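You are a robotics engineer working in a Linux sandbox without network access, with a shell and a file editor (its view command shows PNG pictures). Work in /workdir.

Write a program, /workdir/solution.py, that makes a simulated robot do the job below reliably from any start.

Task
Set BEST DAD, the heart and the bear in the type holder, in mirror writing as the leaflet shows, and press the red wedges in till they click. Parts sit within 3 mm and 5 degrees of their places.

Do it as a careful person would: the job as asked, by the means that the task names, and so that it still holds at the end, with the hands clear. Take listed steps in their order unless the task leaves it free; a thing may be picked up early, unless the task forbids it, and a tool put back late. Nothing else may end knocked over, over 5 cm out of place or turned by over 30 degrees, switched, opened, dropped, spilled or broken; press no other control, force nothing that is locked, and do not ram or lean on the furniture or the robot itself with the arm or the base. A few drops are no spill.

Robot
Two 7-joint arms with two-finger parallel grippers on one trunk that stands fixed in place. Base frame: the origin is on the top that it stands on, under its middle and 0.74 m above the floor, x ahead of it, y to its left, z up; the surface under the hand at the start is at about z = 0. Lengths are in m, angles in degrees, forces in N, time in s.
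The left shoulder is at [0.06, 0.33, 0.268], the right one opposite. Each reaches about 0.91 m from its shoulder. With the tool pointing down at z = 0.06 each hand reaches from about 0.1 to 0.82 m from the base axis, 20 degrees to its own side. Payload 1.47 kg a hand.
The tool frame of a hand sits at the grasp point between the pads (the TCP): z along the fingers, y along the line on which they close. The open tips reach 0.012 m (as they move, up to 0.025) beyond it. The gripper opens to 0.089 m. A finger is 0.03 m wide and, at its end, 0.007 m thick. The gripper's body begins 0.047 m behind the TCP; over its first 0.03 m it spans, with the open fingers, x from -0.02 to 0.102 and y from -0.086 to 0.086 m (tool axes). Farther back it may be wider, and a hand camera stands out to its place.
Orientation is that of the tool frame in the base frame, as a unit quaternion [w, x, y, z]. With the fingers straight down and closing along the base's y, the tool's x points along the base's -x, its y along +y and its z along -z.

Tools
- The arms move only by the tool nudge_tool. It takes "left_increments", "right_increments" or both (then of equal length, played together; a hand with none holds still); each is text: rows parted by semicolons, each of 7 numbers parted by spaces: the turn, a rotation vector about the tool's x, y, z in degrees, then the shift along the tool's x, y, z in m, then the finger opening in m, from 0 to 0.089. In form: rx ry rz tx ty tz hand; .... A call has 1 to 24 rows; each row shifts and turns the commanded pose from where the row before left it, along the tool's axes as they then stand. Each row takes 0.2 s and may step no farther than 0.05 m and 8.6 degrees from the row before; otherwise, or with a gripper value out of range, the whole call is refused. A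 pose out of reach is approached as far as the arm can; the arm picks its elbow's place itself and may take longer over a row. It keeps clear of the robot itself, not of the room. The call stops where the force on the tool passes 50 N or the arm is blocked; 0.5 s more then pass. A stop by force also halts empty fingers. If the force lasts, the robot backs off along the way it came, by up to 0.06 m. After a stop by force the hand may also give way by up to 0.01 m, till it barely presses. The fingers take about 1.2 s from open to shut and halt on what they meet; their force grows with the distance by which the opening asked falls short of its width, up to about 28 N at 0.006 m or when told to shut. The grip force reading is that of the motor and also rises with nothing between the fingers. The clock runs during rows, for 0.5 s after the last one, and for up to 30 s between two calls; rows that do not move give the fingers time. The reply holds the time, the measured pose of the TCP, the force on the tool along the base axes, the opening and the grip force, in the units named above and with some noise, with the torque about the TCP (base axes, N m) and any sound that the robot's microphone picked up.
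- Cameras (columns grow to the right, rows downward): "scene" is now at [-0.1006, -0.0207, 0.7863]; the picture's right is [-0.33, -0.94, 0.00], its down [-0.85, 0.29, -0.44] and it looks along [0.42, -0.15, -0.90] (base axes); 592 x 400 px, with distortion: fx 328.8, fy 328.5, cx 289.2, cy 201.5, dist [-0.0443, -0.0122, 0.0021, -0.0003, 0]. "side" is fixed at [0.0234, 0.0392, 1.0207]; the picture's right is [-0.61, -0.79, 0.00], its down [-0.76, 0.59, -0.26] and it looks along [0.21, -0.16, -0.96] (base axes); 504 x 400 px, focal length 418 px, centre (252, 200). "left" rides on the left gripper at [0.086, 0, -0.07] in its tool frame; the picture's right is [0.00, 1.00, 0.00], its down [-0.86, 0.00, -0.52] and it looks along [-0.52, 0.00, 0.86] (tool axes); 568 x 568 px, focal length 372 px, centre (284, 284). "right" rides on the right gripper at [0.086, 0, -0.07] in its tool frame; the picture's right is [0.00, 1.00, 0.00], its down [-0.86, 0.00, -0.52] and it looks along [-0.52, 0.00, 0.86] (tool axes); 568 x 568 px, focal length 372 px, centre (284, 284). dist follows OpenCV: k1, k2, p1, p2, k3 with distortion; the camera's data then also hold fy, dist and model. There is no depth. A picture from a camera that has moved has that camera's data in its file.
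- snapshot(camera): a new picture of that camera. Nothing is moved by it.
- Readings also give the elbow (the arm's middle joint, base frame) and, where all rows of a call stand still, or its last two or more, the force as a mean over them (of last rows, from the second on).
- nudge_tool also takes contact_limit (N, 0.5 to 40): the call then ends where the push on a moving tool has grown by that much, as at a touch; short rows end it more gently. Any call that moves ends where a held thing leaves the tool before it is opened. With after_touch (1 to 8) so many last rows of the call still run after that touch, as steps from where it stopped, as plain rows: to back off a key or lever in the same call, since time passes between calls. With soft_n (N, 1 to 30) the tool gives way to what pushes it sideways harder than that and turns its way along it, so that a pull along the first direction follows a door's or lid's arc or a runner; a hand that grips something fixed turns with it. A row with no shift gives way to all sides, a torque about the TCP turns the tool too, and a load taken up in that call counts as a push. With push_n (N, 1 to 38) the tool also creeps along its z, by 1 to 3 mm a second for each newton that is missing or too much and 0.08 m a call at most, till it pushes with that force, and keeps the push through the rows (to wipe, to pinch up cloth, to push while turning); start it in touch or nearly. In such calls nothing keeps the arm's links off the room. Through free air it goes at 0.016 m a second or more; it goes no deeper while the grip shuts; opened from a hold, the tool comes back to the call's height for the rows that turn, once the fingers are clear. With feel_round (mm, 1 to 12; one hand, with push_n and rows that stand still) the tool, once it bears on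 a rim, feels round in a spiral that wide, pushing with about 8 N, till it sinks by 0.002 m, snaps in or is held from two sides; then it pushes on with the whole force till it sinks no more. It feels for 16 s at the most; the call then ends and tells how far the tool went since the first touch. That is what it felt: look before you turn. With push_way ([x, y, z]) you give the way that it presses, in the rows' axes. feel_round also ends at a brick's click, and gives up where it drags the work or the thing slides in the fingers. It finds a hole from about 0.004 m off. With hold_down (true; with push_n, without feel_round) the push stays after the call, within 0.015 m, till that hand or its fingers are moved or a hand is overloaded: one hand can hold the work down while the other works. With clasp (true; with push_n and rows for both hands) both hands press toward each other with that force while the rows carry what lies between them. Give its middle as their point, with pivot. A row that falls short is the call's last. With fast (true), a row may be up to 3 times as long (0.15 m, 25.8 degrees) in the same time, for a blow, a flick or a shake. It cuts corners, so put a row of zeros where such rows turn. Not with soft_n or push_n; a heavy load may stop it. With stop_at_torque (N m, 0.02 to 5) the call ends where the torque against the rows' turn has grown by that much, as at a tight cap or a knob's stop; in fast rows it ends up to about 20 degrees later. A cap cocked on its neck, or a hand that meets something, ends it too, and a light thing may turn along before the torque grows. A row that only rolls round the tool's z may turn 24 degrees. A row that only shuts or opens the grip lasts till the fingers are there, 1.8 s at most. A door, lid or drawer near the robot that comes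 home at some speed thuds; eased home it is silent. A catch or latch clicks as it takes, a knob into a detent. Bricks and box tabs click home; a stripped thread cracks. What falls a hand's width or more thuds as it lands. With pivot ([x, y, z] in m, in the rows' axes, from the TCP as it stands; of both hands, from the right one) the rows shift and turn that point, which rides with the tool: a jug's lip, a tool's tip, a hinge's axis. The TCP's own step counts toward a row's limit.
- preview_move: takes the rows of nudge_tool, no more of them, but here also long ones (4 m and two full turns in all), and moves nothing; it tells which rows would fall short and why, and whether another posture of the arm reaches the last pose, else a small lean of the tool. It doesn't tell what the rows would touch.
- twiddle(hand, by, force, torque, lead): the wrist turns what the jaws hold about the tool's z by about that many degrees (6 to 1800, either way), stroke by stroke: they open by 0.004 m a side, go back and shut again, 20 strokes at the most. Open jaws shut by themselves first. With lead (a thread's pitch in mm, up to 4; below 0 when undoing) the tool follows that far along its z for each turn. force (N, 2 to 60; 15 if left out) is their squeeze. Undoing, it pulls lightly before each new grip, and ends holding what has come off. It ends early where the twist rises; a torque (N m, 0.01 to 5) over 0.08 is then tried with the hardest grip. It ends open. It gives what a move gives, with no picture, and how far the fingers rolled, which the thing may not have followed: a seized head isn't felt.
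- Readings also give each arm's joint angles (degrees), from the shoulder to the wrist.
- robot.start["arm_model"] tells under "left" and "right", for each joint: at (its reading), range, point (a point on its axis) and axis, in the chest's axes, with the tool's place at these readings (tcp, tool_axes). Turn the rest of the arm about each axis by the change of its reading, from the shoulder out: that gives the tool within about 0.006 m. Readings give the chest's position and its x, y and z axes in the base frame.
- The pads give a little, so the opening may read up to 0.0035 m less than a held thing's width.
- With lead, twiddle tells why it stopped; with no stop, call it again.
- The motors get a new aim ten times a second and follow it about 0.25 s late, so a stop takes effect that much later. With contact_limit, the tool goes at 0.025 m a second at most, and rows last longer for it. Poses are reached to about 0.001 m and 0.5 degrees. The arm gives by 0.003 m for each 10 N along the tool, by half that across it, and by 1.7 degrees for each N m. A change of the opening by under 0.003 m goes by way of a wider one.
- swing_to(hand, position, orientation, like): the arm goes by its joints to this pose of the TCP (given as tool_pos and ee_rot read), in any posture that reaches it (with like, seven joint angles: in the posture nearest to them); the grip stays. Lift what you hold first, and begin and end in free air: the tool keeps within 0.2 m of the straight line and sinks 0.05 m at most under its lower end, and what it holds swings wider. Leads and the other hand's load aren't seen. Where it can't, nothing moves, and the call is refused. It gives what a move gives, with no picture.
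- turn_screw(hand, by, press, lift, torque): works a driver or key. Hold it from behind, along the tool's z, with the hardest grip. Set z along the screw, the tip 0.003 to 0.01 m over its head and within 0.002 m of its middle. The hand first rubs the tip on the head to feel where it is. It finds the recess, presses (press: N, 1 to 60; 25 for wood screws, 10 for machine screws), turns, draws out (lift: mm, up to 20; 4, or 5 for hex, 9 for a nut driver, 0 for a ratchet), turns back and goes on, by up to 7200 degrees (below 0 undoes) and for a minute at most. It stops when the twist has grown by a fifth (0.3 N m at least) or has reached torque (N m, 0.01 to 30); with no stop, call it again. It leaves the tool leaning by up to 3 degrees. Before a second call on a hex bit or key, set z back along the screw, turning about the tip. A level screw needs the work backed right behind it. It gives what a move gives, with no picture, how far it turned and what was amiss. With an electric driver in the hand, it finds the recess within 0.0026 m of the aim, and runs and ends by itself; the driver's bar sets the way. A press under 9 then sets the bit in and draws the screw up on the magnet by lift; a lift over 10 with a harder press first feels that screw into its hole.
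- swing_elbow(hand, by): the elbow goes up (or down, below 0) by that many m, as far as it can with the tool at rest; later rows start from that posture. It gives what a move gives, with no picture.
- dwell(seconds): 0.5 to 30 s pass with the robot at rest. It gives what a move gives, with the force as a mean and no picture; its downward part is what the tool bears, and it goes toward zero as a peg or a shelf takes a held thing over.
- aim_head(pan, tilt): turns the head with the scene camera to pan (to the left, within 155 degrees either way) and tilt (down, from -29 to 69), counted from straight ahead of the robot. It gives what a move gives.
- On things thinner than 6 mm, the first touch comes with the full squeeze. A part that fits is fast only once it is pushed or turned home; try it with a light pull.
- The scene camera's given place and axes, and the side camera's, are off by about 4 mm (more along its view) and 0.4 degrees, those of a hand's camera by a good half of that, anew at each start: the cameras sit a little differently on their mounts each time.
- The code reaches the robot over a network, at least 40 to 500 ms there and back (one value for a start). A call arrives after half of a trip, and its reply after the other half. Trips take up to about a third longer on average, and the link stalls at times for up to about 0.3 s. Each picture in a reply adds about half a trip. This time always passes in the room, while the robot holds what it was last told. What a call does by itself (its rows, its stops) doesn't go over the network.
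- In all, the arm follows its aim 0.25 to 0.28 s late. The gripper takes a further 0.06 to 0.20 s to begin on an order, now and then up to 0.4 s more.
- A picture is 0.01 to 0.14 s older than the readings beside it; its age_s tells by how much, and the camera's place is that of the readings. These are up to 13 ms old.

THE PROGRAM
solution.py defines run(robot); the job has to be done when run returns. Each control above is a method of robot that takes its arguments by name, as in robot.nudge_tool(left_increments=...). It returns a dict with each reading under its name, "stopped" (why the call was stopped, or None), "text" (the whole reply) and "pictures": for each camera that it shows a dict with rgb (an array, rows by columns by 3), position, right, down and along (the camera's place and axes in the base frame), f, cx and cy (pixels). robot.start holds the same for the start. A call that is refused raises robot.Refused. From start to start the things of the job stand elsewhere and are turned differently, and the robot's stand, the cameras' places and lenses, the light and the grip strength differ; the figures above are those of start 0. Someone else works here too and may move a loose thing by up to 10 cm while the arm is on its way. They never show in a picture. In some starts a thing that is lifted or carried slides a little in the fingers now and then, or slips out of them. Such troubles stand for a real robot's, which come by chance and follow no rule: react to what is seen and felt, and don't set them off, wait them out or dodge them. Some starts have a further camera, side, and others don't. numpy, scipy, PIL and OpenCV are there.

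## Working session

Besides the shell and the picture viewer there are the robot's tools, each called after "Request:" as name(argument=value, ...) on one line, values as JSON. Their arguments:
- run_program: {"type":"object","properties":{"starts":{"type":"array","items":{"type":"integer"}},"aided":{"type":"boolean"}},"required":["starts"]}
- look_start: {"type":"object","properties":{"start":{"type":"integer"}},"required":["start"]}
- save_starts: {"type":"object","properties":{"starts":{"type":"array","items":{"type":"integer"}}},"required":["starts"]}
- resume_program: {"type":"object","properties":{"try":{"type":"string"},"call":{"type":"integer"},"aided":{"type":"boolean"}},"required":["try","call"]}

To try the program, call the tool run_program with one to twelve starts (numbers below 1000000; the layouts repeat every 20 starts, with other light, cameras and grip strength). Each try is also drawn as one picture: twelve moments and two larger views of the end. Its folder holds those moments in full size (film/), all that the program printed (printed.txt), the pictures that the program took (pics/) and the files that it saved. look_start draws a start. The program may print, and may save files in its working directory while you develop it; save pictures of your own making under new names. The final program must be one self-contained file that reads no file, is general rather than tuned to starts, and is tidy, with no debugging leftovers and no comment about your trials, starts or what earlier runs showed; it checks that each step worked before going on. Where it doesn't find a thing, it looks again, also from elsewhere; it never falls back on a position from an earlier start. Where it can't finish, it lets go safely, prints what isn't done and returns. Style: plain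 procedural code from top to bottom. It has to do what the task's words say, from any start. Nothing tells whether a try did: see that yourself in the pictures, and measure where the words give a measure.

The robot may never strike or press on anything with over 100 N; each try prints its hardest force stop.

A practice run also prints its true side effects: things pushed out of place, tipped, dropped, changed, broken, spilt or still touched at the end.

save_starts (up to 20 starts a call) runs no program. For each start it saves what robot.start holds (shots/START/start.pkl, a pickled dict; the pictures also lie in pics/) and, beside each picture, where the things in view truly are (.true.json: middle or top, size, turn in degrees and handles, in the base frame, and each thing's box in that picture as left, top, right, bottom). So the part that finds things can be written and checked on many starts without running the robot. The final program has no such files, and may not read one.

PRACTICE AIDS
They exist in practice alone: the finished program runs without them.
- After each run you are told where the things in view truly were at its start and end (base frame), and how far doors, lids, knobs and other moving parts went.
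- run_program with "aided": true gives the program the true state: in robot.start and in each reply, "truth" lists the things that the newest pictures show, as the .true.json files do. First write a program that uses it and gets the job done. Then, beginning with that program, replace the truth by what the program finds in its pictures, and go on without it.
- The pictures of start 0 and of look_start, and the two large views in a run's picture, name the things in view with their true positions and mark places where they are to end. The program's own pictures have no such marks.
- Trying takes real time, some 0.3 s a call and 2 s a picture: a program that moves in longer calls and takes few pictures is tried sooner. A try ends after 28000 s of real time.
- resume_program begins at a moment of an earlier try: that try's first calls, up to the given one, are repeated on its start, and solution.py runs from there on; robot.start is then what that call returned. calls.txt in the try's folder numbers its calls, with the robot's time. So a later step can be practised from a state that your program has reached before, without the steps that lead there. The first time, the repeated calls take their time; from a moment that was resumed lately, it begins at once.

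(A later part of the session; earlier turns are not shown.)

```bash
cd /workdir && cat src/e_move.py
```

```text
# ---------------------------------------------------------------- moving a hand

TRAVEL_HEIGHT = 0.047
CEILING = 0.29  # the highest TCP at which the wrist stays well under the wall shelf
UPPER_ARM, FOREARM = np.hypot(0.293, 0.0525), np.hypot(0.3425, 0.0775)


def command(job, name, **arguments):
    job["reply"] = getattr(job["robot"], name)(**arguments)
    job["clicks"] += any(word in str(job["reply"].get("heard")) for word in ("snap", "click"))
    return job["reply"]


def measured_pose(job, hand):
    w, x, y, z = job["reply"][hand["side"] + "_ee_rot"]
    return make_pose(job["reply"][hand["side"] + "_tool_pos"], Rotation.from_quat([x, y, z, w]).as_matrix())


def between(start, end, pace):
    """Poses after start up to end, at most pace and 8 degrees apart, with shorter steps at both ends."""
    angles, shift = tool_angles(start), end[:3, 3] - start[:3, 3]
    change = wrapped(tool_angles(end) - angles)
    count = int(np.ceil(max(np.linalg.norm(shift) / pace, np.abs(change).sum() / 8) - 1e-3))
    steps = np.array([0.4] + [1.0] * count + [0.4]) if count else np.ones(1)
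    return [tool_pose(start[:3, 3] + share * shift, *(angles + share * change)) for share in steps.cumsum() / steps.sum()]


def increments(hand, poses):
    rows = []
    for before, after in zip(poses, poses[1:]):
        step = inverse(before) @ after
        rows.append([*Rotation.from_matrix(step[:3, :3]).as_rotvec(degrees=True), *step[:3, 3], hand["width"]])
    return {hand["side"] + "_increments": "; ".join(" ".join(f"{value:.6f}" for value in row) for row in rows)}


def rebase(job, hand, planned):
    """Go on from where the hand really is; a slight difference in its turn is only noise, and is left out."""
    pose = measured_pose(job, hand)
    hand["aim"] = pose if difference(pose, planned)[1] > 0.7 else make_pose(pose[:3, 3], planned[:3, :3])


def move(job, hand, poses, pace=0.045, rest=0, **options):
    """Move through the poses and stay for rest rows; tells whether nothing stopped the hand."""
    steps = [hand["aim"]]
    for pose in poses:
        steps += between(steps[-1], pose, pace)
    steps += steps[-1:] * rest
    hand["parked"] = False
    for first in range(0, len(steps) - 1, 24):
        reply = command(job, "nudge_tool", **increments(hand, steps[first:first + 25]), **options)
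        if reply["stopped"] or "out of reach" in reply["text"] or "push_n" in options:
            rebase(job, hand, steps[-1])
            return False
    hand["aim"] = steps[-1]
    return True


def settle(job, hand, tolerance):
    """Correct till the readings bear the aim out, after a move that ended at rest."""
    pose = hand["aim"]
    for _ in range(3):
        real = measured_pose(job, hand)
        if np.linalg.norm((real - pose)[:3, 3] * [1, 1, 0.4]) < tolerance and difference(real, pose)[1] < 0.7:
            break
        rebase(job, hand, pose)
        if not move(job, hand, [pose], pace=0.02, rest=2):
            return False
    return True


def set_opening(job, hand, width):
    hand["width"] = width
    move(job, hand, [], rest=2)


def outer_points(width, load):
    points = hand_points(width, 0.013)
    if load is None:
        return points
    half = SIZES[load["kind"]] / 2
    return np.vstack([points, transform(load["pose"], box_points(-half, half, 0.03))])


def raised(job, pose, points):
    """The pose lifted, if need be, till the points pass over everything that lies on the table."""
    tops = [part["pose"][2, 3] + half_height(part["kind"], part["pose"][:3, :3]) + 0.01 for part in job["parts"]]
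    return shifted(pose, [0, 0, max(max([TRAVEL_HEIGHT] + tops) - transform(pose, points)[:, 2].min(), 0)])


def plain_posture(hand, pose):
    """The joint angles that reach the pose with the elbow straight up; the fifth is given without its sign."""
    sign, axis = SIDES[hand["side"]], pose[:3, 2]
    flange = transform(pose, [0, 0, -0.247]) - [*hand["shoulder"], 0.268]
    forearm = flange * [1, 1, 0]
    for _ in range(4):
        outward = forearm - forearm @ axis * axis
        wrist = flange - 0.076 * outward / np.linalg.norm(outward)
        bearing, level, span = np.arctan2(wrist[1], wrist[0]), np.hypot(*wrist[:2]), np.linalg.norm(wrist)
        cosine = (UPPER_ARM ** 2 + span ** 2 - FOREARM ** 2) / (2 * UPPER_ARM * span)
        rise = np.arctan2(wrist[2], level) + np.arccos(min(max(cosine, -1), 1))
        slope = np.arctan2(wrist[2] - UPPER_ARM * np.sin(rise), level - UPPER_ARM * np.cos(rise)) - 0.2225
        forearm = np.array([np.cos(bearing) * np.cos(slope), np.sin(bearing) * np.cos(slope), np.sin(slope)])
    x, y, z = forearm @ pose[:3, :3]
    twist = np.arccos(np.clip((z * forearm[2] - axis[2]) / (np.hypot(x, y) * np.cos(slope)), -1, 1))
    return np.degrees([-sign * bearing, np.pi / 2 - 0.1773 - rise, 0, rise + 0.1773 - slope, twist,
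                       np.arctan2(np.hypot(x, y), z), sign * np.arctan2(y, x)])


def posture_fits(hand, pose):
    """Whether the plain posture keeps clear of the joints' stops, of the stretched wrist and of the other shoulder."""
    *_, elbow, twist, bend, roll = plain_posture(hand, pose)
    apart = np.linalg.norm(transform(pose, [[0, 0, -0.05], [0, 0, -0.247]])[:, :2] - hand["shoulder"] * [1, -1], axis=1)
    return 50 < elbow < 178.5 and twist < 115 and bend > 15 and abs(roll) < 166 and (apart > [0.2, 0.26]).all()


def routes(job, hand, start, end, points):
    """Free ways between two poses, as lists of poses: straight if possible, else turning at a place on the way."""
    first, last = raised(job, start, points), raised(job, end, points)
    angles = tool_angles(first)
    short = wrapped(tool_angles(last) - angles)
    grid = [np.array([x, y]) for x in (0.2, 0.27, 0.34, 0.41) for y in np.arange(-0.35, 0.36, 0.1)]
    stops = sorted(grid + [first[:2, 3], last[:2, 3]],
                   key=lambda stop: np.linalg.norm(stop - first[:2, 3]) + np.linalg.norm(stop - last[:2, 3]))
    margin = min(0.015, *(hand_clearance(job, pose, points) - 0.001 for pose in (start, first, last)))
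    for stop in [None] + stops[:20]:
        begin, finish = (pose[:3, 3] if stop is None else np.append(stop, pose[2, 3]) for pose in (first, last))
        for change in (short, short - [np.copysign(360, short[0]), 0, 0]):
            shares = np.linspace(0, 1, int(np.abs(change).max() / 120) + 2)
            turning = [tool_pose(begin + share * (finish - begin), *(angles + share * change)) for share in shares]
            way = [first] + [raised(job, pose, points) for pose in turning] + [last]
            way = [pose for pose, before in zip(way, [start] + way) if not np.allclose(pose, before, atol=1e-5)]
            steps = (pose for before, after in zip([start] + way, way) for pose in between(before, after, 0.03))
            if all(posture_fits(hand, pose) and hand_clearance(job, pose, points) > margin
                   for pose in dropwhile(lambda pose: not posture_fits(hand, pose), steps)):
                yield way


def reachable(job, hand, poses):
    return "every row is in reach" in job["robot"].preview_move(**increments(hand, [hand["aim"]] + poses))["text"]


def find_route(job, hand, end, width, load, before=()):
    """A way to above the end pose that the arm can follow, and on down to it, after going through the poses before."""
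    start = before[-1] if before else hand["aim"]
    if not posture_fits(hand, end):
        return None
    for way in islice(routes(job, hand, start, end, outer_points(width, load)), 3):
        if reachable(job, hand, [*before, *way, end]):
            return way
    return None


def travel(job, hand, end, width):
    """Go to the pose, or to above it where it is low, with this finger opening."""
    way = find_route(job, hand, end, width, hand["load"])
    if way is None:
        return False
    hand["width"] = width
    return move(job, hand, way, rest=3)


def lift(job, hand):
    return move(job, hand, [raised(job, hand["aim"], outer_points(hand["width"], hand["load"]))], pace=0.02)


def station(job, hand, pose):
    """The place in free air nearest to the pose where this arm has room to change its posture."""
    ring = np.array([[0.14 * np.cos(angle), 0.14 * np.sin(angle), 0] for angle in np.arange(12) * np.pi / 6])
    other_shoulder = hand["shoulder"] * [1, -1]
    height = CEILING if job["leaflet"] is None else np.clip(pose[2, 3], 0.16, CEILING)
    places = [np.array([x, y, height]) for x in np.arange(0.21, 0.34, 0.04) for y in np.arange(-0.56, 0.57, 0.04)]
    return next(place for place in sorted(places, key=lambda place: np.linalg.norm(place - pose[:3, 3]))
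                if 0.28 < np.linalg.norm(place[:2] - hand["shoulder"]) < 0.6
                and np.linalg.norm(place[:2] - other_shoulder) > 0.3 and room_clearance(job, place + ring) > 0)


def bearing_of(hand, place):
    return np.degrees(np.arctan2(place[1] - hand["shoulder"][1], place[0] - hand["shoulder"][0]))


def swing(job, hand, place, yaw):
    """Change to the plain posture at the place, with the fingers down and as near this yaw as the wrist allows."""
    middle = bearing_of(hand, place) + 180
    pose = tool_pose(place, middle + np.clip(wrapped(yaw - middle), -145, 145))
    x, y, z, w = Rotation.from_matrix(pose[:3, :3]).as_quat().tolist()
    try:
        command(job, "swing_to", hand=hand["side"], position=place.tolist(), orientation=[w, x, y, z],
                like=plain_posture(hand, pose).tolist())
    except job["robot"].Refused:
        return
    command(job, "dwell", seconds=0.5)
    rebase(job, hand, pose)


def unwind(job, hand, yaw):
    """Go to the nearest station, rising first if the arm can, and take the plain posture there."""
    lift(job, hand)
    aim, place = hand["aim"], station(job, hand, hand["aim"])
    corners = ([*aim[:2, 3], max(aim[2, 3], 0.16)], [*place[:2], aim[2, 3]])
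    ways = [[make_pose(stop, aim[:3, :3]) for stop in (corner, place)] for corner in corners]
    move(job, hand, next((way for way in ways if reachable(job, hand, way)), ways[0]), rest=1)
    if hand["aim"][2, 3] < 0.14:
        raise RuntimeError(f"the {hand['side']} arm can't rise")
    swing(job, hand, place, yaw)


def fly(job, hand, end, width=WIDE_OPEN):
    """Travel with an empty hand; as rows let the elbow wander, take the plain posture again near the end."""
    joints = np.array(job["reply"][hand["side"] + "_joint angles"])
    distance, angle = difference(hand["aim"], end)
    plain = np.abs(joints - plain_posture(hand, hand["aim"]))[[0, 2, 3, 5, 6]].max() < 25
    if plain and distance < 0.2 and angle < 100 and travel(job, hand, end, width):
        return True
    place, yaw = station(job, hand, end), tool_angles(end)[0]
    for _ in range(2):
        roll = wrapped(tool_angles(hand["aim"])[0] - bearing_of(hand, hand["aim"][:3, 3]) - 180)
        if travel(job, hand, tool_pose(place, bearing_of(hand, place) + 180 + np.clip(roll, -130, 130)), width):
            swing(job, hand, place, yaw)
            break
        unwind(job, hand, yaw)
    return travel(job, hand, end, width)


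def park(job, hand):
    sign = SIDES[hand["side"]]
    if not (hand["parked"] or fly(job, hand, tool_pose([0.29, 0.56 * sign, CEILING], 120 * sign))):
        raise RuntimeError(f"the {hand['side']} arm is blocked")
    hand["parked"] = True


def take_turn(job, hand):
    """Only one hand works at a time; the other one waits at its side."""
    for other in job["hands"].values():
        if other is not hand:
            park(job, other)


def look(job, hand):
    """A picture from the camera of a hand at rest, placed by that hand's readings."""
    side = hand["side"]
    picture = job["robot"].snapshot(camera=side)["pictures"][side]
    picture = {**picture, "position": transform(measured_pose(job, hand), CAMERA_MOUNT[:3, 3])}
    return {**make_view(picture, hand["mount"], job["reply"][side + "_width"]), "side": side}
```

```bash
cd /workdir && cat src/c_vision.py src/d_search.py
```

```text
# ---------------------------------------------------------------- matching edge models to pictures
HOLDER_SLACK = [0.005, 0.005, 0.001, 0.003, 0.003, 0.03]
RESTING_SLACK = [0.002, 0.002, 0.0003, 0.004, 0.004, 0.1]
LEANING_SLACK = [0.002, 0.002, 0.002, 0.08, 0.08, 0.1]
MOUNT_SLACK = [0.003, 0.003, 0.005, 0.005, 0.005, 0.005]
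LONG_REACHES = (0.008, 0.006, 0.004, 0.003, 0.002, 0.001, 0.0007, 0.0005, 0.0005)


def gradients(rgb):
    """Gradients of each colour with the slow shading taken out, relative to the local brightness."""
    image = rgb.astype(np.float32)
    sharp = cv2.GaussianBlur(image, (0, 0), 0.7) - 0.8 * cv2.GaussianBlur(image, (0, 0), 3.0)
    level = cv2.GaussianBlur(image.mean(2), (0, 0), 5.0)[..., None] + 15
    return [cv2.Sobel(sharp, cv2.CV_32F, dx, 1 - dx, scale=1 / 8) / level for dx in (1, 0)]


def make_view(picture, mount_error, width):
    """A hand camera's picture with its corrected pose, its sharp gradients and a mask of what the hand hides."""
    u, _, vt = np.linalg.svd(np.array([picture["right"], picture["down"], picture["along"]]).T)
    told = make_pose(picture["position"], u @ vt)
    view = {"told": told, "camera": nudged(told, mount_error), "rgb": picture["rgb"], "f": picture["f"],
            "centre": np.array([picture["cx"], picture["cy"]]) - 0.5, "tool": told @ inverse(CAMERA_MOUNT)}
    view["gx"], view["gy"] = gradients(picture["rgb"])
    hidden = np.zeros(picture["rgb"].shape[:2], np.uint8)
    hidden[-38:] = 1
    for low, high in finger_boxes(width):
        high = np.maximum(high, [0, -1, -0.04])
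        corners = box_points(np.maximum(low, [-1, -1, -0.05]), high, 1.0)
        pixels = project(view, transform(view["tool"], corners))
        cv2.fillConvexPoly(hidden, cv2.convexHull(np.round(pixels).astype(np.int32)), 1)
    view["open"] = view["free"] = cv2.erode(1 - hidden, np.ones((7, 7), np.uint8), borderValue=0)
    return view


def project(view, points):
    seen = (points - view["camera"][:3, 3]) @ view["camera"][:3, :3]
    return seen[..., :2] / np.maximum(seen[..., 2:], 0.005) * view["f"] + view["centre"]


def sample(image, pixels):
    grid = pixels.astype(np.float32).reshape(len(pixels), -1, 2)
    values = cv2.remap(image, grid, None, cv2.INTER_LINEAR, borderMode=cv2.BORDER_REPLICATE)
    return values.reshape(pixels.shape[:-1] + image.shape[2:])


def seen_edges(view, model, poses):
    """Model points as the view shows them at one or many poses: points, pixels, normals and weights."""
    axes, place = poses[..., :3, :3], poses[..., None, :3, 3]
    back = np.swapaxes(axes, -1, -2)
    sight = (view["camera"][:3, 3] - place) @ axes - model["points"]
    distance = np.linalg.norm(sight, axis=-1)
    face, side = ((sight * model[key]).sum(-1) / distance for key in ("face", "side"))
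    points = model["points"] - ((side > 0) * model["relief"])[..., None] * model["face"]
    placed = points @ back + place
    pixels = project(view, placed)
    along = project(view, placed + 1e-4 * model["along"] @ back) - pixels
    length = np.linalg.norm(along, axis=-1) + 1e-9
    normals = np.stack([-along[..., 1], along[..., 0]], -1) / length[..., None]
    facing = np.where(model["printed"], (face - 0.15) / 0.3, (np.maximum(face, side) - 0.02) / 0.1)
    column, row = (np.clip(np.round(pixels[..., k]), 0, view["free"].shape[1 - k] - 1).astype(int) for k in (0, 1))
    weights = np.clip(facing, 0, 1) * np.minimum(length * distance / view["f"] / 1e-4, 1) * view["free"][row, column]
    return points, pixels, normals, weights * model["weight"]


def edge_strength(gx, gy, normals, dark_inside):
    """How much the gradients look like an edge with these normals; printed edges must darken inwards."""
    across = gx * normals[..., :1] + gy * normals[..., 1:]
    lengthwise = gy * normals[..., :1] - gx * normals[..., 1:]
    plain = np.sqrt((across ** 2).sum(-1))
    strength = np.where(dark_inside, 1.7 * across[..., 1], plain)
    return np.maximum(strength - np.sqrt((lengthwise ** 2).sum(-1)), 0), plain


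def evidence(strength, dark_inside):
    return strength / (strength + np.where(dark_inside, 0.08, 0.025))


def find_edges(view, model, pose, reach):
    """Search along each seen model point's normal, up to reach (m), for the likeliest edge in the picture."""
    points, pixels, normals, weights = seen_edges(view, model, pose)
    use = weights > 0.05
    if not use.any():
        return None
    points, pixels, normals, weights = points[use], pixels[use], normals[use], weights[use]
    dark_inside = model["dark_inside"][use, None]
    span = max(reach * view["f"] / np.linalg.norm(pose[:3, 3] - view["camera"][:3, 3]), 1.0)
    steps = np.arange(-np.ceil(span) - 1, np.ceil(span) + 1.1, 0.5)
    line = pixels[:, None] + steps[:, None] * normals[:, None]
    strength, plain = edge_strength(sample(view["gx"], line), sample(view["gy"], line), normals[:, None], dark_inside)
    before, here, after = plain[:, :-4], plain[:, 2:-2], plain[:, 4:]
    peak = (here >= plain[:, 1:-3]) & (here > plain[:, 3:-1])
    offsets = steps[2:-2] + np.clip(0.5 * (after - before) / np.maximum(2 * here - before - after, 1e-6), -0.5, 0.5)
    merit = peak * evidence(strength[:, 2:-2], dark_inside) * np.exp(-0.5 * (offsets / span) ** 2)
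    best = (np.arange(len(points)), merit.argmax(1))
    return {"points": points, "normals": normals, "pixels": pixels + offsets[best][:, None] * normals,
            "merit": merit[best], "weights": weights, "span": span}


def match_score(views, model, pose):
    """Edge length that the pictures bear out beyond chance, and the share of the model's edges that they bear out."""
    found = [edges for view in views if (edges := find_edges(view, model, pose, 0.0005))]
    length = sum(edges["weights"].sum() for edges in found)
    borne = sum(edges["weights"] @ edges["merit"] for edges in found)
    return borne - CHANCE * length, borne / max(length, 20.0)


def fit_pose(views, model, pose, slack, frame=np.eye(3), mount_slack=None, reaches=(0.0016, 0.001, 0.0007, 0.0005)):
    """Move the model onto the pictures' edges.

    slack says how far the pose may be off along and about the axes of frame (m, rad). With mount_slack the error of
    the camera's mount is fitted too, and the views are corrected by it. Returns the pose and that error.
    """
    scale = np.concatenate([slack, [] if mount_slack is None else mount_slack])

    def apply(values):
        step = values * scale
        axes = Rotation.from_rotvec(frame @ step[3:6]).as_matrix() @ pose[:3, :3]
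        if mount_slack is not None:
            for view in views:
                view["camera"] = nudged(view["told"], step[6:])
        return make_pose(pose[:3, 3] + frame @ step[:3], axes)

    def misses(values, found):
        moved = apply(values)
        return np.concatenate([((project(view, transform(moved, edges["points"])) - edges["pixels"])
                                * edges["normals"]).sum(1) / edges["span"] for view, edges in found])

    values = np.zeros(len(scale))
    for reach in reaches:
        moved = apply(values)
        found = [(view, edges) for view in views if (edges := find_edges(view, model, moved, reach))]
        if not found:
            break
        trust = np.concatenate([edges["weights"] * edges["merit"] for _, edges in found])
        miss = misses(values, found)
        slopes = np.stack([misses(values + 1e-3 * unit, found) - miss for unit in np.eye(len(scale))], 1) / 1e-3
        step = np.zeros(len(scale))
        for _ in range(4):
            weighted = slopes.T * (trust / (0.25 + (miss + slopes @ step) ** 2))
            step = -np.linalg.solve(weighted @ slopes + np.eye(len(scale)), weighted @ miss + values)
        values = values + step
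    return apply(values), (values * scale)[6:]


# ---------------------------------------------------------------- finding things

LEVEL = np.cos(np.radians(27))


def top_view(view, middle, half, step):
    """The view redrawn as if taken straight down, with one pixel for each step at the height of middle."""
    counts = np.round(np.broadcast_to(half, 2) / step).astype(int)
    x, y = np.meshgrid(np.arange(-counts[0], counts[0] + 1), np.arange(counts[1], -counts[1] - 1, -1))
    ground = middle + step * np.stack([x, y, 0 * x], -1)
    pixels = project(view, ground)
    eye = view["camera"][:3, 3]
    top = {"camera": make_pose(eye, np.diag([1.0, -1.0, -1.0])), "f": (eye[2] - middle[2]) / step, "ground": ground,
           "centre": counts + (eye - middle)[:2] * [1, -1] / step, "rgb": sample(view["rgb"], pixels),
           "free": cv2.erode(sample(view["free"], pixels), np.ones((3, 3), np.uint8))}
    top["gx"], top["gy"] = (gradient * top["free"][..., None] for gradient in gradients(top["rgb"]))
    return top


def edge_maps(top):
    """Evidence for plain and for printed edges of 16 directions, at half the resolution."""
    maps = []
    for dark_inside in (False, True):
        for angle in np.arange(8 + 8 * dark_inside) * np.pi / 8:
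            strength, _ = edge_strength(top["gx"], top["gy"], np.float32([np.cos(angle), np.sin(angle)]), dark_inside)
            merit = cv2.dilate(np.float32(evidence(strength, dark_inside)), np.ones((3, 3)))
            maps.append(((merit - 1.3 * CHANCE) * top["free"])[::2, ::2])
    return np.array(maps, np.float32)


def slide_models(views, guesses, middle, reach, step):
    """Slide each guess, a model with many poses, level over the pictures; gives the best scores and their poses."""
    shifts = int(round(reach / step))
    window = 2 * shifts + 1
    totals = [np.zeros((len(poses), window ** 2), np.float32) for _, poses in guesses]
    for view in views:
        top = top_view(view, middle, step * (shifts + round(0.046 / step)), step / 2)
        maps = sliding_window_view(edge_maps(top), (window, window), (1, 2))
        top["free"] = np.ones_like(top["free"])
        for total, (model, poses) in zip(totals, guesses):
            _, pixels, normals, weights = seen_edges(top, model, poses)
            use = weights.max(0) > 0
            direction = np.round(np.arctan2(normals[:, use, 1], normals[:, use, 0]) * 8 / np.pi).astype(int)
            layer = np.where(model["dark_inside"][use], 8 + direction % 16, direction % 8)
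            cells = np.clip(np.round(pixels[:, use] / 2).astype(int) - shifts, 0, maps.shape[1] - 1)
            patches = maps[layer, cells[..., 1], cells[..., 0]].reshape(len(poses), use.sum(), -1)
            total += (np.float32(weights[:, None, use]) @ patches)[:, 0]
    results = []
    for total, (_, poses) in zip(totals, guesses):
        row, column = np.divmod(total.argmax(1), window)
        moved = poses.copy()
        moved[:, 0, 3] += (column - shifts) * step
        moved[:, 1, 3] -= (row - shifts) * step
        results.append((total.max(1), moved))
    return results


def half_height(kind, axes):
    """How far a part with these axes reaches below its middle."""
    return np.abs(axes[2]) @ SIZES[kind] / 2 + (RELIEF if axes[2, 2] < -0.9 else 0.0)


def supports(job, place):
    """Planes on which a part near this place may rest: the table, the board, the board's rim or the holder."""
    local = transform(inverse(job["board"]), [*place[:2], 0])[:2]
    beyond = np.abs(local) - BOARD_SIZE[:2] / 2
    heights = [0.0] * int(beyond.max() > -0.005) + [BOARD_SIZE[2]] * int(beyond.max() < 0.015)
    if (np.abs(local) < HOLDER_SIZE[:2] / 2 + 0.005).all():
        heights += [HOLDER_TOP + lift for lift in (-SLOT_DEPTH, 0.0, 0.0118)]
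    planes = [make_pose([*place[:2], height]) for height in heights]
    if -0.01 < beyond.max() < 0.04:
        axis = beyond.argmax()
        outward = job["board"][:3, axis] * np.sign(local[axis])
        for slope in np.radians([12, 24]):
            axes = Rotation.from_rotvec(np.cross([0, 0, slope], outward)).as_matrix()
            planes.append(make_pose([*place[:2], BOARD_SIZE[2] - beyond.max() * np.tan(slope)], axes))
    return planes


def warmth(rgb):
    """Above 0.15 or so for wood and red, about 0 for paper and metal, below 0 for blue."""
    return (rgb[..., 0].astype(np.float32) - rgb[..., 2]) / (rgb.sum(-1, dtype=np.float32) + 9)


def colours_of(views, kind, pose):
    points = transform(pose, box_points(-0.38 * SIZES[kind], 0.38 * SIZES[kind], 0.005))
    pixels = [project(view, points)[None] for view in views]
    return np.vstack([sample(view["rgb"], at)[sample(view["free"], at) > 0] for view, at in zip(views, pixels)])


def wooden_share(views, kind, pose):
    colours = colours_of(views, kind, pose)
    return (warmth(colours) > 0.1).sum() / max(len(colours), 1)


def colour_fits(views, kind, pose):
    """A wedge is red all over; the other parts are mostly wood."""
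    red, green, blue = colours_of(views, kind, pose).T.astype(float)
    all_red = ((red > 1.6 * green) & (red - green > 3 * (green - blue))).sum() > 0.7 * len(red)
    return all_red == (kind == "wedge") and wooden_share(views, kind, pose) > 0.4


def face_up(part):
    return part["pose"][2, 2] > LEVEL


def askew(part):
    return np.abs(part["pose"][2, :3]).max() <= LEVEL


def near_holder(job, points, margin):
    return box_distance(points, job["holder"], HOLDER_SIZE * [1, 1, 10]) < margin


def better(first, second):
    return max(filter(None, [first, second]), key=lambda reading: reading["score"], default=None)


def clear(reading):
    return reading is not None and reading["share"] > 0.5


def same_reading(first, second):
    """Whether two readings agree: on where the face points and, if it points up, on what it shows and which way."""
    axes = first["pose"][:3, :3].T @ second["pose"][:3, :3]
    along = abs(axes[0, 0]) if first["kind"] == "wedge" else axes[0, 0]
    return axes[2, 2] > 0.8 and (not face_up(first) or first["kind"] == second["kind"] and along > 0.8)


def resting_poses(kind, axes, foot):
    """Poses of a part with each of these axes, standing on the height of foot and right over it."""
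    poses = np.tile(np.eye(4), (len(axes), 1, 1))
    poses[:, :3, :3], poses[:, :3, 3] = axes, foot
    poses[:, 2, 3] += [half_height(kind, turned) for turned in axes]
    return poses


def best_reading(views, peaks, tries):
    """Fit the likeliest guesses (score, kind, whether it leans, pose); gives the best with its lead over any other."""
    readings = []
    for _, kind, leaning, pose in sorted(peaks, key=lambda peak: -peak[0]):
        if not colour_fits(views, kind, pose):
            continue
        pose, _ = fit_pose(views, FINE_MODELS[kind], pose, LEANING_SLACK if leaning else RESTING_SLACK)
        score, share = match_score(views, FINE_MODELS[kind], pose)
        readings.append({"kind": kind, "pose": pose, "score": score * (0.85 if leaning else 1), "share": share})
        if len(readings) == tries:
            break
    if not readings:
        return None
    best = max(readings, key=lambda reading: reading["score"])
    best["lead"] = best["score"] - max([0] + [other["score"] for other in readings if not same_reading(best, other)])
    return best


def read_part(job, views, place, reach, step, tries):
    """What part rests on one of its sides within reach of the place, and how."""
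    yaws = turn("z", np.arange(0, 360, 6 if step < 0.0015 else 10)[:, None])
    guesses, labels = [], []
    for plane in supports(job, place):
        leaning = plane[2, 2] < 0.999
        for kind, model in COARSE_MODELS.items():
            for rest in RESTS[:1 if leaning else None]:
                poses = np.tile(np.eye(4), (len(yaws), 1, 1))
                poses[:, :3, :3] = plane[:3, :3] @ yaws @ rest
                poses[:, :3, 3] = plane[:3, 3] + [0, 0, half_height(kind, rest) / plane[2, 2]]
                guesses.append((model, poses))
                labels.append((kind, leaning))
    peaks = []
    for label, (scores, poses) in zip(labels, slide_models(views, guesses, np.array([*place[:2], 0.02]), reach, step)):
        tops = np.flatnonzero((scores >= np.roll(scores, 1)) & (scores > np.roll(scores, -1)))
        tops = tops[tops < len(yaws) // 2] if label[0] == "wedge" and poses[0, 2, 2] ** 2 > 0.999 else tops
        peaks += [(scores[index], *label, poses[index]) for index in tops]
    return best_reading(views, peaks, tries)


def read_askew(job, views, place):
    """The same for a part that lies anyhow: first a plain block is found, then its face."""
    heights = [plane[2, 3] for plane in supports(job, place) if plane[2, 2] > 0.999]
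    feet = np.arange(min(heights), max(heights) + 0.001, 0.003)
    middle, blocks = np.array([*place[:2], np.mean(feet) + 0.012]), []
    guesses = [(kind, resting_poses(kind, ANY_TURNS, [*place[:2], foot])) for kind in PLAIN_MODELS for foot in feet]
    results = slide_models(views, [(PLAIN_MODELS[kind], poses) for kind, poses in guesses], middle, 0.016, 0.002)
    for kind in PLAIN_MODELS:
        scores, poses = (np.concatenate(pieces) for pieces in
                         zip(*(result for result, guess in zip(results, guesses) if guess[0] == kind)))
        likely = (pose for pose in poses[np.argsort(-scores)[:600]] if wooden_share(views, kind, pose) > 0.6)
        fits = [fit_pose(views, PLAIN_MODELS[kind], pose, LEANING_SLACK, reaches=LONG_REACHES[3:])[0]
                for pose in islice(likely, 25)]
        blocks += sorted(fits, key=lambda pose: -match_score(views, PLAIN_MODELS[kind], pose)[0])[:3]
    if not blocks:
        return None
    poses = np.array([block @ make_pose([0, 0, 0], axes) for block in blocks for axes in SQUARE_TURNS])
    results = slide_models(views, [(model, poses) for model in COARSE_MODELS.values()], middle, 0.002, 0.001)
    return best_reading(views, [(score, kind, True, pose) for kind, result in zip(COARSE_MODELS, results)
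                                for score, pose in zip(*result)], 40)


def find_patch(mask, ground, size, margin):
    """The level pose of the rectangle, about square to the robot, that the mask fills best and overlaps least."""
    step, centre = ground[0, 1, 0] - ground[0, 0, 0], (mask.shape[1] // 2, mask.shape[0] // 2)
    inner, outer = (tuple(2 * np.round(extent[::-1] / step / 2).astype(int) + 1) for extent in (size, size + 2 * margin))
    best = (-np.inf, None)
    for yaw in np.arange(-20, 20.1, 0.5):
        matrix = cv2.getRotationMatrix2D(centre, -yaw, 1)
        turned = cv2.warpAffine(np.float32(mask), matrix, mask.shape[::-1])
        inside, around = (cv2.boxFilter(turned, -1, box, normalize=False, borderType=cv2.BORDER_CONSTANT)
                          for box in (inner, outer))
        _, merit, _, pixel = cv2.minMaxLoc(2 * inside - around)
        if merit > best[0]:
            column, row = cv2.invertAffineTransform(matrix) @ [*pixel, 1]
            best = (merit, make_pose(ground[0, 0] + [column * step, -row * step, 0], turn("z", yaw - 90)))
    return best[1]


def find_furnishings(job, views):
    """Find the blue board, the holder on it and the foot of the white leaflet behind it."""
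    tops = [top_view(view, np.array([0.3, 0, 0.005]), [0.34, 0.6], 0.002) for view in views]
    ground, seen = tops[0]["ground"], sum(top["free"] for top in tops)
    colour = sum(warmth(top["rgb"]) * top["free"] for top in tops) / np.maximum(seen, 1)
    board = find_patch((seen > 0) & (colour < 0.02), ground, BOARD_SIZE[:2], 0.02)
    board, _ = fit_pose(views, BOARD_MODEL, board, HOLDER_SLACK, reaches=LONG_REACHES)
    holder, _ = fit_pose(views, HOLDER_MODEL, levelled(board, HOLDER_TOP), HOLDER_SLACK, reaches=LONG_REACHES)
    job["board"], job["holder"] = levelled(board, BOARD_SIZE[2] / 2), levelled(holder, HOLDER_TOP)
    behind = transform(inverse(job["board"]), ground)[..., 1] > BOARD_SIZE[1] / 2 + 0.008
    paper = behind & (seen > 0) & (colour < 0.55 * np.median(colour[seen > 0]))
    foot = find_patch(paper & (np.cumsum(paper, 1) <= 10), ground, np.array([LEAFLET_SIZE[0], 0.02]), 0.02)
    job["leaflet"] = nudged(foot, [0, -0.01, -0.005, 0, 0, 0])
    return match_score(views, HOLDER_MODEL, holder)[1] > 0.45


def corner_places(job, views):
    """Places on the free table where the pictures show corners, as any block makes them; the clearest come first."""
    corners = []
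    for view in views:
        top = top_view(view, np.array([0.3, view["camera"][1, 3], 0.02]), [0.34, 0.42], 0.001)
        products = (top["gx"] * top["gx"], top["gx"] * top["gy"], top["gy"] * top["gy"])
        xx, xy, yy = (cv2.GaussianBlur(product.sum(2), (0, 0), 9) for product in products)
        least = np.sqrt(np.maximum((xx + yy) / 2 - np.hypot((xx - yy) / 2, xy), 0))
        warm = cv2.blur(np.float32(warmth(top["rgb"]) > 0.12) * top["free"], (21, 21)) > 0.25
        peaks = (least == cv2.dilate(least, np.ones((15, 15)))) & (least > 0.02) & warm
        corners += zip(least[peaks], top["ground"][peaks])
    places = []
    for _, place in sorted(corners, key=lambda corner: -corner[0]):
        in_reach = abs(transform(inverse(job["board"]), place)[0]) < 0.48 and 0 < place[0] < 0.6
        new = all(np.linalg.norm(place - other) > 0.012 for other in places)
        if in_reach and new and room_clearance(job, place[None]) > 0.005:
            places.append(place)
    return places


def shows(view, place, radius):
    """Whether the view shows all round this place."""
    ring = place + radius * np.array([[0, 0, 0], [1, 0, 0], [-1, 0, 0], [0, 1, 0], [0, -1, 0]])
    return sample(view["open"], project(view, ring)[None]).all()


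def without(view, parts):
    """The view with these parts masked out."""
    free = view["free"].copy()
    for part in parts:
        half = SIZES[part["kind"]] / 2 + 0.001
        pixels = project(view, transform(part["pose"], box_points(-half, half, 1.0)))
        cv2.fillConvexPoly(free, cv2.convexHull(np.round(pixels).astype(np.int32)), 0)
    return {**view, "free": free}


def find_parts(job, views):
    """Replace the list of loose parts by what these views show; while some are missing, also seek them askew."""
    views, missing = [without(view, seated_parts(job)) for view in views], sum(not s["filled"] for s in job["seats"])
    places, parts = corner_places(job, views), []
    for anyhow, place in product((False, True), places):
        known = list(filter(clear, parts))
        showing = sorted((view for view in views if shows(view, place, 0.02)),
                         key=lambda view: np.linalg.norm(view["camera"][:3, 3] - place))
        if not showing or any(box_distance(place, part["pose"], SIZES[part["kind"]]) < 0.006 for part in known):
            continue
        if not anyhow:
            part = read_part(job, [without(view, known) for view in showing[:2]], place, 0.022, 0.002, 10)
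        elif near_holder(job, place, 0.002) and len(distinct(job, parts, 40)) < missing:
            part = read_askew(job, [without(view, known) for view in showing[:3]], place)
        else:
            continue
        if part and part["share"] > 0.35:
            parts.append({**part, "inspected": False})
    job["parts"] = distinct(job, parts, 20)[:missing]


def distinct(job, readings, least_score):
    """The readings, best first, but for those that take up the room of a better one or of a seated part."""
    parts = []
    for part in sorted(readings, key=lambda reading: -reading["score"] * reading["share"]):
        if part["score"] > least_score and not any(overlap(part, other) for other in parts + seated_parts(job)):
            parts.append(part)
    return parts


def overlap(first, second):
    core = transform(first["pose"], box_points(-SIZES[first["kind"]] / 4, SIZES[first["kind"]] / 4, 0.004))
    return box_distance(core, second["pose"], SIZES[second["kind"]]) < 0
```

```bash
cd /workdir && cat plantest.py montecarlo.py devlog.py lg.sh probe.sh resume_head.py ed.py dev.py
```

```text
exec(open('/workdir/dev.py').read())
class R:
    def preview_move(s,**k): return {'text':'every row is in reach'}
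def fly(job,hand,end,width=WIDE_OPEN):
    place=station(job,hand,end); m=bearing_of(hand,place)+180
    hand['aim']=tool_pose(place,m+np.clip(wrapped(tool_angles(end)[0]-m),-145,145))
    return find_route(job,hand,end,width,None) is not None
def truth(s):
    best=[]
    for f in glob.glob(f'/workdir/shots/{s}/pics/*.true.json'):
        d=json.load(open(f)); d=d['things'] if isinstance(d,dict) else d
        d=[t for t in d if 'size' in t]
        for t in d:
            if not any(t['name']==b['name'] and t['centre']==b['centre'] for b in best): best.append(t)
    return best
def kindof(t):
    if 'wedge' in t['name']: return 'wedge'
    if 'heart' in t['name']: return 'heart'
    return [k for k in SIZES if abs(SIZES[k][0]-t['size'][0])<.0004][0]
for s in map(int,sys.argv[1:]):
    T=truth(s); job=mkjob(T); lf=[t for t in T if t['name']=='type leaflet'][0]
    job.update(robot=R(),leaflet=make_pose([*lf['centre'][:2],0],turn('z',lf['yaw']))@make_pose([0,-0.0965,0]),seats=list_seats(),parts=[])
    job['hands']={k:dict(side=k,shoulder=np.array([.06,.33*g]),width=.089,load=None,parked=False,aim=tool_pose([.3,.1*g,.1],90*g)) for k,g in SIDES.items()}
    for t in T:
        if t['name'][:4] in('type','sett'): continue
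        k=kindof(t); rest=np.eye(3)
        if t['tilt']>80: rest=turn('x',90) if abs(t['foot_top_z'][1]-t['foot_top_z'][0]-.022)<.0006 else turn('y',90)
        job['parts'].append(dict(kind=k,pose=make_pose(t['centre'],turn('z',t['yaw'])@rest),share=.7,lead=30,inspected=False))
    out=[];t0=time.time()
    for seat in job['seats']:
        cand=[p for p in job['parts'] if p['kind']==seat['kind']]
        if not cand: out.append(seat['kind']+':none'); seat['filled']=True; continue
        part=cand[0]; txt=''
        for step in range(5):
            done=None
            for hi,hand in enumerate(hands_for(job,part)):
                if face_up(part):
                    for _,g in zip(range(8),setting_grips(job,hand,part,seat)):
                        if line_up(job,hand,g,[entry_pose(job,seat,g['load'])]) is not None: done='set'; break
                if not done:
                    central = abs(transform(inverse(job["board"]), part["pose"][:3, 3])[0]) < 0.3
                    plan=not face_up(part) and central and plan_shift(job,hand,part,True); done='turn'
                    if not plan: plan=plan_shift(job,hand,part,False,seat); done='shift'
                    if plan: part['pose']=plan[1]@plan[0]['load']['pose']
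                    else: done=None
                if done: break
            txt+=('' if done=='set' and not hi else '/'+str(done)+('2' if hi else ''))
            if done in('set',None): break
        if txt: out.append(seat['kind']+txt+('@%s'%np.round(part['pose'][:2,3],2) if 'None' in txt or '2' in txt else ''))
        if 0: print(seat['kind'],txt,time.time()-t0)
        forget(job,part); seat['filled']=True
    print(s,out,'%.1fs'%(time.time()-t0))
src=open('/workdir/plantest.py').read()
exec(src[:src.index("    out=[];t0")].replace("for s in map(int,sys.argv[1:]):","def scene(s):")+"    return job\n")
rng=np.random.default_rng(int(sys.argv[1])); N=int(sys.argv[2])
J=[scene(s) for s in range(20)]
def solve(job,part,seat):
    txt=''
    for step in range(5):
        done=None
        for hi,hand in enumerate(hands_for(job,part)):
            if face_up(part):
                for _,g in zip(range(8),setting_grips(job,hand,part,seat)):
                    if line_up(job,hand,g,[entry_pose(job,seat,g['load'])]) is not None: done='set'; break
            if not done:
                central = abs(transform(inverse(job["board"]), part["pose"][:3, 3])[0]) < 0.3
                plan=not face_up(part) and central and plan_shift(job,hand,part,True); done='turn'
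                if not plan: plan=plan_shift(job,hand,part,False,seat); done='shift'
                if plan: part['pose']=plan[1]@plan[0]['load']['pose']
                else: done=None
            if done: break
        txt+='/'+str(done)
        if done in('set',None): break
    return txt
for zone in sys.argv[3:]:
    bad=[];n=0
    while n<N:
        job=J[rng.integers(20)]; job['seats']=list_seats(); k=rng.integers(12); seat=job['seats'][k]
        for q in job['seats'][:k]: q['filled']=True
        a=rng.uniform(-np.pi/2,np.pi/2); u=np.array([np.cos(a),np.sin(a)]); ex=.018*(seat['kind']=='bear')
        if zone=='pole': c=u*(rng.uniform(.078,.12)+ex)
        if zone=='col': c=np.array([.06,.33*rng.choice([-1,1])])+u*(rng.uniform(.095,.14)+ex)
        if zone=='leaf': c=transform(job['leaflet'],[rng.uniform(-.24,.24),-rng.uniform(.019,.04)-ex,0])[:2]
        if zone=='holder':
            h=rng.uniform([-.15,-.1],[.15,.1]); d=max(abs(h[0])-.093,abs(h[1])-.042)-ex
            if not .02<d<.035: continue
            c=transform(job['holder'],[*h,0])[:2]
        if zone=='any': c=transform(job['holder'],[rng.uniform(-.35,.35),rng.uniform(-.25,.2),0])[:2]
        l=transform(inverse(job['board']),[*c,0]); bey=(np.abs(l[:2])-BOARD_SIZE[:2]/2).max()
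        if abs(l[0])>.36 or c[0]<.04 or -.003<bey<.016+ex or room_clearance(job,np.array([[*c,0.005]]))<.012+ex: continue
        if max(abs(l[0])-.093,abs(l[1])-.042)<.02+ex or np.hypot(*c)<.078 or np.hypot(c[0]-.06,abs(c[1])-.33)<.095: continue
        rest=RESTS[rng.integers(1,6)] if rng.random()<.3 and seat['kind']!='bear' else np.eye(3)
        part=dict(kind=seat['kind'],pose=make_pose([*c,(.009 if bey<0 else 0)+half_height(seat['kind'],rest)],turn('z',rng.uniform(0,360))@rest),share=.7,lead=30,inspected=False)
        job['parts']=[part]; d='%s %s %s %.0f'%(part['kind'],restname(part['pose']),np.round(c*1000),heading(part['pose']))+(' leaf %.0f %.0f'%(transform(inverse(job['leaflet']),[*c,0])[1]*1000,bey*1000) if zone=='leaf' else ''); n+=1
        t=solve(job,part,seat)
        if not t.endswith('set'): bad.append(d+t)
    print(zone,len(bad),'of',n,bad[:8])


# ================= development logging (not part of the final program)
import pickle as _pk, time as _tm, traceback as _tb
_J = {}
_LOG = open("log.txt", "w")
def _log(*a):
    j = _J.get("job")
    print("%6.1f" % (j["reply"]["time"] if j else 0), *a, file=_LOG, flush=True)
def _rest(p):
    z = p[2, :3]; k = np.abs(z).argmax()
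    return ("+" if z[k] > 0 else "-") + "xyz"[k] + "%d" % np.degrees(np.arccos(min(1, abs(z[k]))))
def _part(p):
    if not isinstance(p, dict): return str(p)
    return "%s %s (%.4f %.4f %.4f) yaw %.1f sc %.0f sh %.2f lead %.0f" % (p["kind"], _rest(p["pose"]), *p["pose"][:3, 3], heading(p["pose"]), p.get("score", 0), p.get("share", 0), p.get("lead", 0))
def _tool(p):
    return "(%.4f %.4f %.4f | %.0f %.0f %.0f)" % (*p[:3, 3], *tool_angles(p))
def _wrap(name, after=None, before=None):
    f = globals()[name]
    def g(*a, **k):
        if before: before(*a, **k)
        t = _tm.process_time(); r = f(*a, **k); _J["cpu_" + name] = _J.get("cpu_" + name, 0) + _tm.process_time() - t
        if after: after(r, *a, **k)
        return r
    globals()[name] = g
def _cmd(r, job, name, **k):
    _J["job"] = job; _J["n"] = _J.get("n", 0) + 1
    side = k.get("hand") or k.get("camera") or ("left" if "left_increments" in k else "right")
    for line in r["text"].split("\n"):
        if "leant" in line or "slid" in line or "left the" in line: _log("   !!", line)
    if r.get("heard") or r["stopped"] and "contact_limit" not in k or "out of reach" in r["text"] or "push_n" in k:
        _log("   !", name, side, "heard", r.get("heard"), "| stopped", (r["stopped"] or "")[:150], "| w", r[side + "_width"], "F", r[side + "_force"], r["text"][:260].replace("\n", " / ") if "out of reach" in r["text"] or "push_n" in k else "")
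    _J["side"] = side
def _mv(r, job, hand, poses, **k):
    if "contact_limit" in k and not (r and k.get("rest")):
        s = hand["side"]; e = (measured_pose(job, hand)[:3, 3] - poses[-1][:3, 3]) * 1000
        _log("     guard", "free" if r else "STOP", "off", np.round(e, 1), "F", job["reply"][s + "_force"], "w", job["reply"][s + "_width"], "" if r or "as much as was asked" in (job["reply"]["stopped"] or "") else (job["reply"]["stopped"] or "reach")[:90])
def _d(a, b):
    d = inverse(a) @ b
    return "%s%s" % (np.round(d[:3, 3] * 1000, 1), np.round(Rotation.from_matrix(d[:3, :3]).as_rotvec(degrees=True), 1))
def _hold(r, job, hand):
    _log("   hold", r, "pic", _J["pic"], _d(_J["load0"], hand["load"]["pose"]), "free", _J["slid"], "holder", np.round((job["holder"] - _J["h0"])[:2, 3] * 1000, 1), "%.2f" % heading(job["holder"]), "sh", np.round(_J["ms"][-3:], 2))
_wrap("slid_pose", lambda r, view, kind, expected: _J.update(slid=_d(expected, r)))
_wrap("settle", lambda r, job, hand, tol: _log("     settle", r, _J["s0"], "->", "%.1f" % (1000 * difference(measured_pose(job, hand), hand["aim"])[0]), "calls", _J["n"] - _J["n0"]) if _J["n"] - _J["n0"] > 2 or _J["s0"][0] > 3.5 or _J["s0"][1] > 0.7 else None,
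      lambda job, hand, tol: _J.update(n0=_J["n"], s0=np.round(np.array(difference(measured_pose(job, hand), hand["aim"])) * [1000, 1], 1)))
_wrap("fit_pose", lambda r, v, m, p, *a, **k: _J.update(fit=(p, r[0])))
def _reach(r, job, hand, poses):
    _J["prev"] = _J.get("prev", 0) + 1
    if not r: _log("     unreachable", hand["side"], _tool(poses[-1]), job["robot"].preview_move(**increments(hand, [hand["aim"]] + poses))["text"][:170].split("(", 1)[-1], "of", len(poses))
def _view(r, picture, mount, width):
    job = _J["job"]; _J["pic"] = _J.get("pic", 0) + 1
    side = min(SIDES, key=lambda s: np.linalg.norm(np.array(job["reply"][s + "_tool_pos"]) - r["tool"][:3, 3]))
    _pk.dump(({x: y for x, y in job.items() if x not in ("robot", "reply")}, side, picture, {x: y for x, y in job["reply"].items() if x != "pictures"}), open("s%03d.pkl" % _J["pic"], "wb"))
_wrap("make_view", _view)
def _sw(r, job, hand, place, yaw):
    q = np.array(job["reply"][hand["side"] + "_joint angles"]); e = np.abs(q - plain_posture(hand, hand["aim"])).max()
    if e > 12 or np.abs(q - _J["q0"])[:6].max() > 70: _log("     swing", hand["side"], _tool(hand["aim"]), np.round(_J["q0"]).astype(int), np.round(q).astype(int), "off plain %.0f" % e)
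_wrap("swing", _sw, lambda job, hand, place, yaw: _J.update(q0=np.array(job["reply"][hand["side"] + "_joint angles"])))
_J["ms"] = []
_wrap("command", _cmd); _wrap("move", _mv); _wrap("reachable", _reach)
_wrap("match_score", lambda r, *a: _J.update(ms=_J["ms"][-20:] + [r[1]]))
_wrap("measure_hold", _hold, lambda job, hand: _J.update(load0=hand["load"]["pose"], h0=job["holder"]))
_wrap("read_part", lambda r, job, views, place, reach, *a: _log("   read pic", _J["pic"], len(views), _part(r)) if a[1] > 12 else None)
_wrap("find_parts", lambda r, job, v: [_log("  found", _part(p)) for p in job["parts"]])
_wrap("find_furnishings", lambda r, job, v: _log("furnishings", r, len(v), "share %.2f" % _J["ms"][-1], *["%s %s %.1f" % (k, np.round(job[k][:2, 3], 4), heading(job[k])) for k in ("board", "holder", "leaflet")]))
_wrap("calibrate", lambda r, job, hand: _log("calibrated", hand["side"], len(r), np.round(hand["mount"] * 1000, 1), "share %.2f" % _J["ms"][-1], np.round(job["holder"][:2, 3], 4)))
_wrap("set_in", lambda r, job, hand, seat: _log("seat", seat["kind"], "filled", r and seat["filled"], "clicked", seat["clicked"]))
_wrap("review_seats", lambda r, job: _log("review", len(r), "".join(s["kind"][0] if s["filled"] else "." for s in job["seats"]), np.round(job["holder"][:2, 3], 4)))
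_wrap("clear_away", lambda r, *a: _log(" clear ->", r), lambda job, hand, part: _log(" clear_away", hand["side"], _part(part)))
_wrap("read_askew", lambda r, job, views, place: _log("   askew pic", _J["pic"], len(views), np.round(place, 3), _part(r)))
_wrap("advance", lambda r, *a: _log(" advance ->", r) if r is not True else None, lambda job, hand, part, seat: _log(" advance", seat["kind"], hand["side"], _part(part)))
_wrap("pick", lambda r, job, hand, part, grip: _log("  pick", r, _tool(grip["tool"]), "open %.3f" % grip["width"], "LOOSE" * bool(grip["load"]["least"] == 0.014 and grip["pitch_after"] == 0), "w", job["reply"][hand["side"] + "_width"], "in hand", np.round(grip["load"]["pose"][:3, 3] * 1000, 1)))
_wrap("put_down", lambda r, job, hand, tool: _log("  put_down", _tool(tool), _part(r)))
_wrap("lower_into_seat", lambda r, job, hand, seat: _log("  lowered", r, "height %.1f" % (1000 * height_in_seat(job, hand, seat))))
_wrap("sits_in_seat", lambda r, job, v, seat: _log("     sits", seat["kind"], r, "pic", _J["pic"], _d(*_J["fit"]), "%.2f" % _J["ms"][-1]) if not r or _J["ms"][-1] < 0.52 or difference(*_J["fit"])[0] > 0.0012 else None)
_wrap("travel", lambda r, job, hand, end, w: None if r else _log("     no travel", hand["side"], _tool(hand["aim"]), _tool(end)))
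for _n in ("look_again", "empty_hand", "press_wedge", "unwind"):
    _wrap(_n, None, lambda *a, _n=_n: _log("#", _n))
for _n in ("plan_shift", "grips", "find_route"): _wrap(_n)
_run = run
def run(robot):
    try: _run(robot)
    except Exception: _log(_tb.format_exc()); print(_tb.format_exc()[-600:])
    _log("end calls", _J.get("n"), "previews", _J.get("prev"), "pics", _J.get("pic"), "cpu %.0f" % _tm.process_time(), {k[4:]: round(v) for k, v in _J.items() if k[:4] == "cpu_" and v > 3})
#!/bin/bash
# lg.sh run [from to]: compact log
awk -v a=${2:-0} -v b=${3:-99999} '$1>=a && $1<=b' runs/$1/log.txt | grep -v "guard free\|  found\|seat .* filled True" | sed 's/^ *//; s/   */ /g; s/\[ */[/g; s/ *\]/]/g; s/0\.\([0-9][0-9][0-9]\)[0-9]/.\1/g; s/; another posture of the arm reaches the last pose)/ AP/; s/the arm would meet/meets/; s/stopped stopped in row.*as was asked.*| w/guard w/' | cut -c1-190 | uniq -f1 -c | sed 's/^ *1 //; s/^ *\([0-9]*\) /\1x /'
#!/bin/bash
# probe.sh file: solution.py = src + devlog + file (which redefines run)
cd /workdir; cat src/[a-g]_*.py devlog.py $1 > solution.py; python -m py_compile solution.py

def resumed(robot, path, unfill=()):
    job = _pk.load(open(path, "rb"))[0]
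    old = job["seats"]
    job.update(robot=robot, reply=robot.start, seats=list_seats(), reviewed=False); _J["job"] = job
    for seat, was in zip(job["seats"], old):
        seat.update(filled=was["filled"], used=was.get("used", was["filled"]), clicked=was["clicked"])
    for hand in job["hands"].values():
        hand.update(aim=measured_pose(job, hand), load=None, width=WIDE_OPEN)
        hand["parked"] = abs(hand["aim"][1, 3]) > 0.55
    return job
def finish(job):
    try:
        fill_seats(job)
        for hand in job["hands"].values(): park(job, hand)
    except Exception: _log(_tb.format_exc()); print(_tb.format_exc()[-600:])
    print([(s["filled"], s["clicked"]) for s in job["seats"] if not s["filled"] or s["kind"] == "wedge"])
    _log("end calls", _J.get("n"), "cpu %.0f" % _tm.process_time(), {k[4:]: round(v) for k, v in _J.items() if k[:4] == "cpu_" and v > 3})
def edit(p, pairs):
    s=open(p).read()
    for a,b in pairs:
        assert s.count(a)==1,(p,a,s.count(a))
        s=s.replace(a,b)
    open(p,'w').write(s)
def block(p,start,end,new):
    s=open(p).read(); a=s.index(start); b=s.index(end,a) if end else len(s)
    open(p,'w').write(s[:a]+new+s[b:])
import pickle,json,glob,time,sys
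exec(''.join(open(f).read() for f in sorted(glob.glob('/workdir/src/[a-g]_*.py'))))
np.set_printoptions(precision=2,suppress=True,linewidth=180)
KN=['B','E','S','T','D','A','D','heart','bear','wedge','wedge','wedge']
def load(s):
    S,T=pickle.load(open(f'/workdir/runs/006_start{s}/shots.pkl','rb')); return S,T
HS=np.array([.005,.005,.001,.003,.003,.03]); MS=np.array([.003,.003,.005,.005,.005,.005])
def calib(S,T,side,sel=None):
    H=[t for t in T if t['name']=='type holder'][0]['centre']
    V=[make_view(p,np.zeros(6),w) for tag,sd,p,w in S if tag=='holder' and sd==side]
    if sel: V=[V[i] for i in sel]
    pose,m=fit_pose(V,HOLDER_MODEL,make_pose([H[0],H[1],0.0247],turn('z',-90)),HS,mount_slack=MS,reaches=(.005,.004,.003,.002,.001,.0007,.0005,.0005))
    return pose,m,V,H
def draw(view,model,pose,half=0.03,size=260,col=(0,255,0)):
    c=project(view,pose[:3,3]); r=half*view['f']/np.linalg.norm(pose[:3,3]-view['camera'][:3,3]); k=size/2/r
    M=np.array([[k,0,size/2-k*c[0]],[0,k,size/2-k*c[1]]]); im=cv2.warpAffine(view['rgb'][...,::-1].copy(),M,(size,size),flags=cv2.INTER_CUBIC)
    if model is not None:
        _,px,n,w=seen_edges(view,model,pose)
        for p in px[w>0.05]: cv2.circle(im,tuple(np.round((k*p+M[:,2])*16).astype(int)),12,col,-1,cv2.LINE_AA,4)
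    return im
def sheet(ims,n,name):
    ims=list(ims)
    while len(ims)%n: ims.append(ims[0]*0)
    cv2.imwrite('/workdir/v/'+name,np.vstack([np.hstack(ims[i:i+n]) for i in range(0,len(ims),n)]))
def mkjob(T):
    H=[t for t in T if t['name']=='type holder'][0]['centre']
    return dict(holder=make_pose([H[0],H[1],0.0247],turn('z',-90)),board=make_pose([H[0],H[1],0.0045],turn('z',-90)))
def restname(p):
    z=p[2,:3]; k=np.abs(z).argmax(); return ('+' if z[k]>0 else '-')+'xyz'[k]+'%2d'%np.degrees(np.arccos(min(1,abs(z[k]))))
def shot(run,i):
    j,side,p,r=pickle.load(open(glob.glob(f'/workdir/runs/*{run}/s{i:03d}.pkl')[-1],'rb')); j['reply']=r
    h=j['hands'][side]; return j,h,make_view(p,h['mount'],r[side+'_width'])
```

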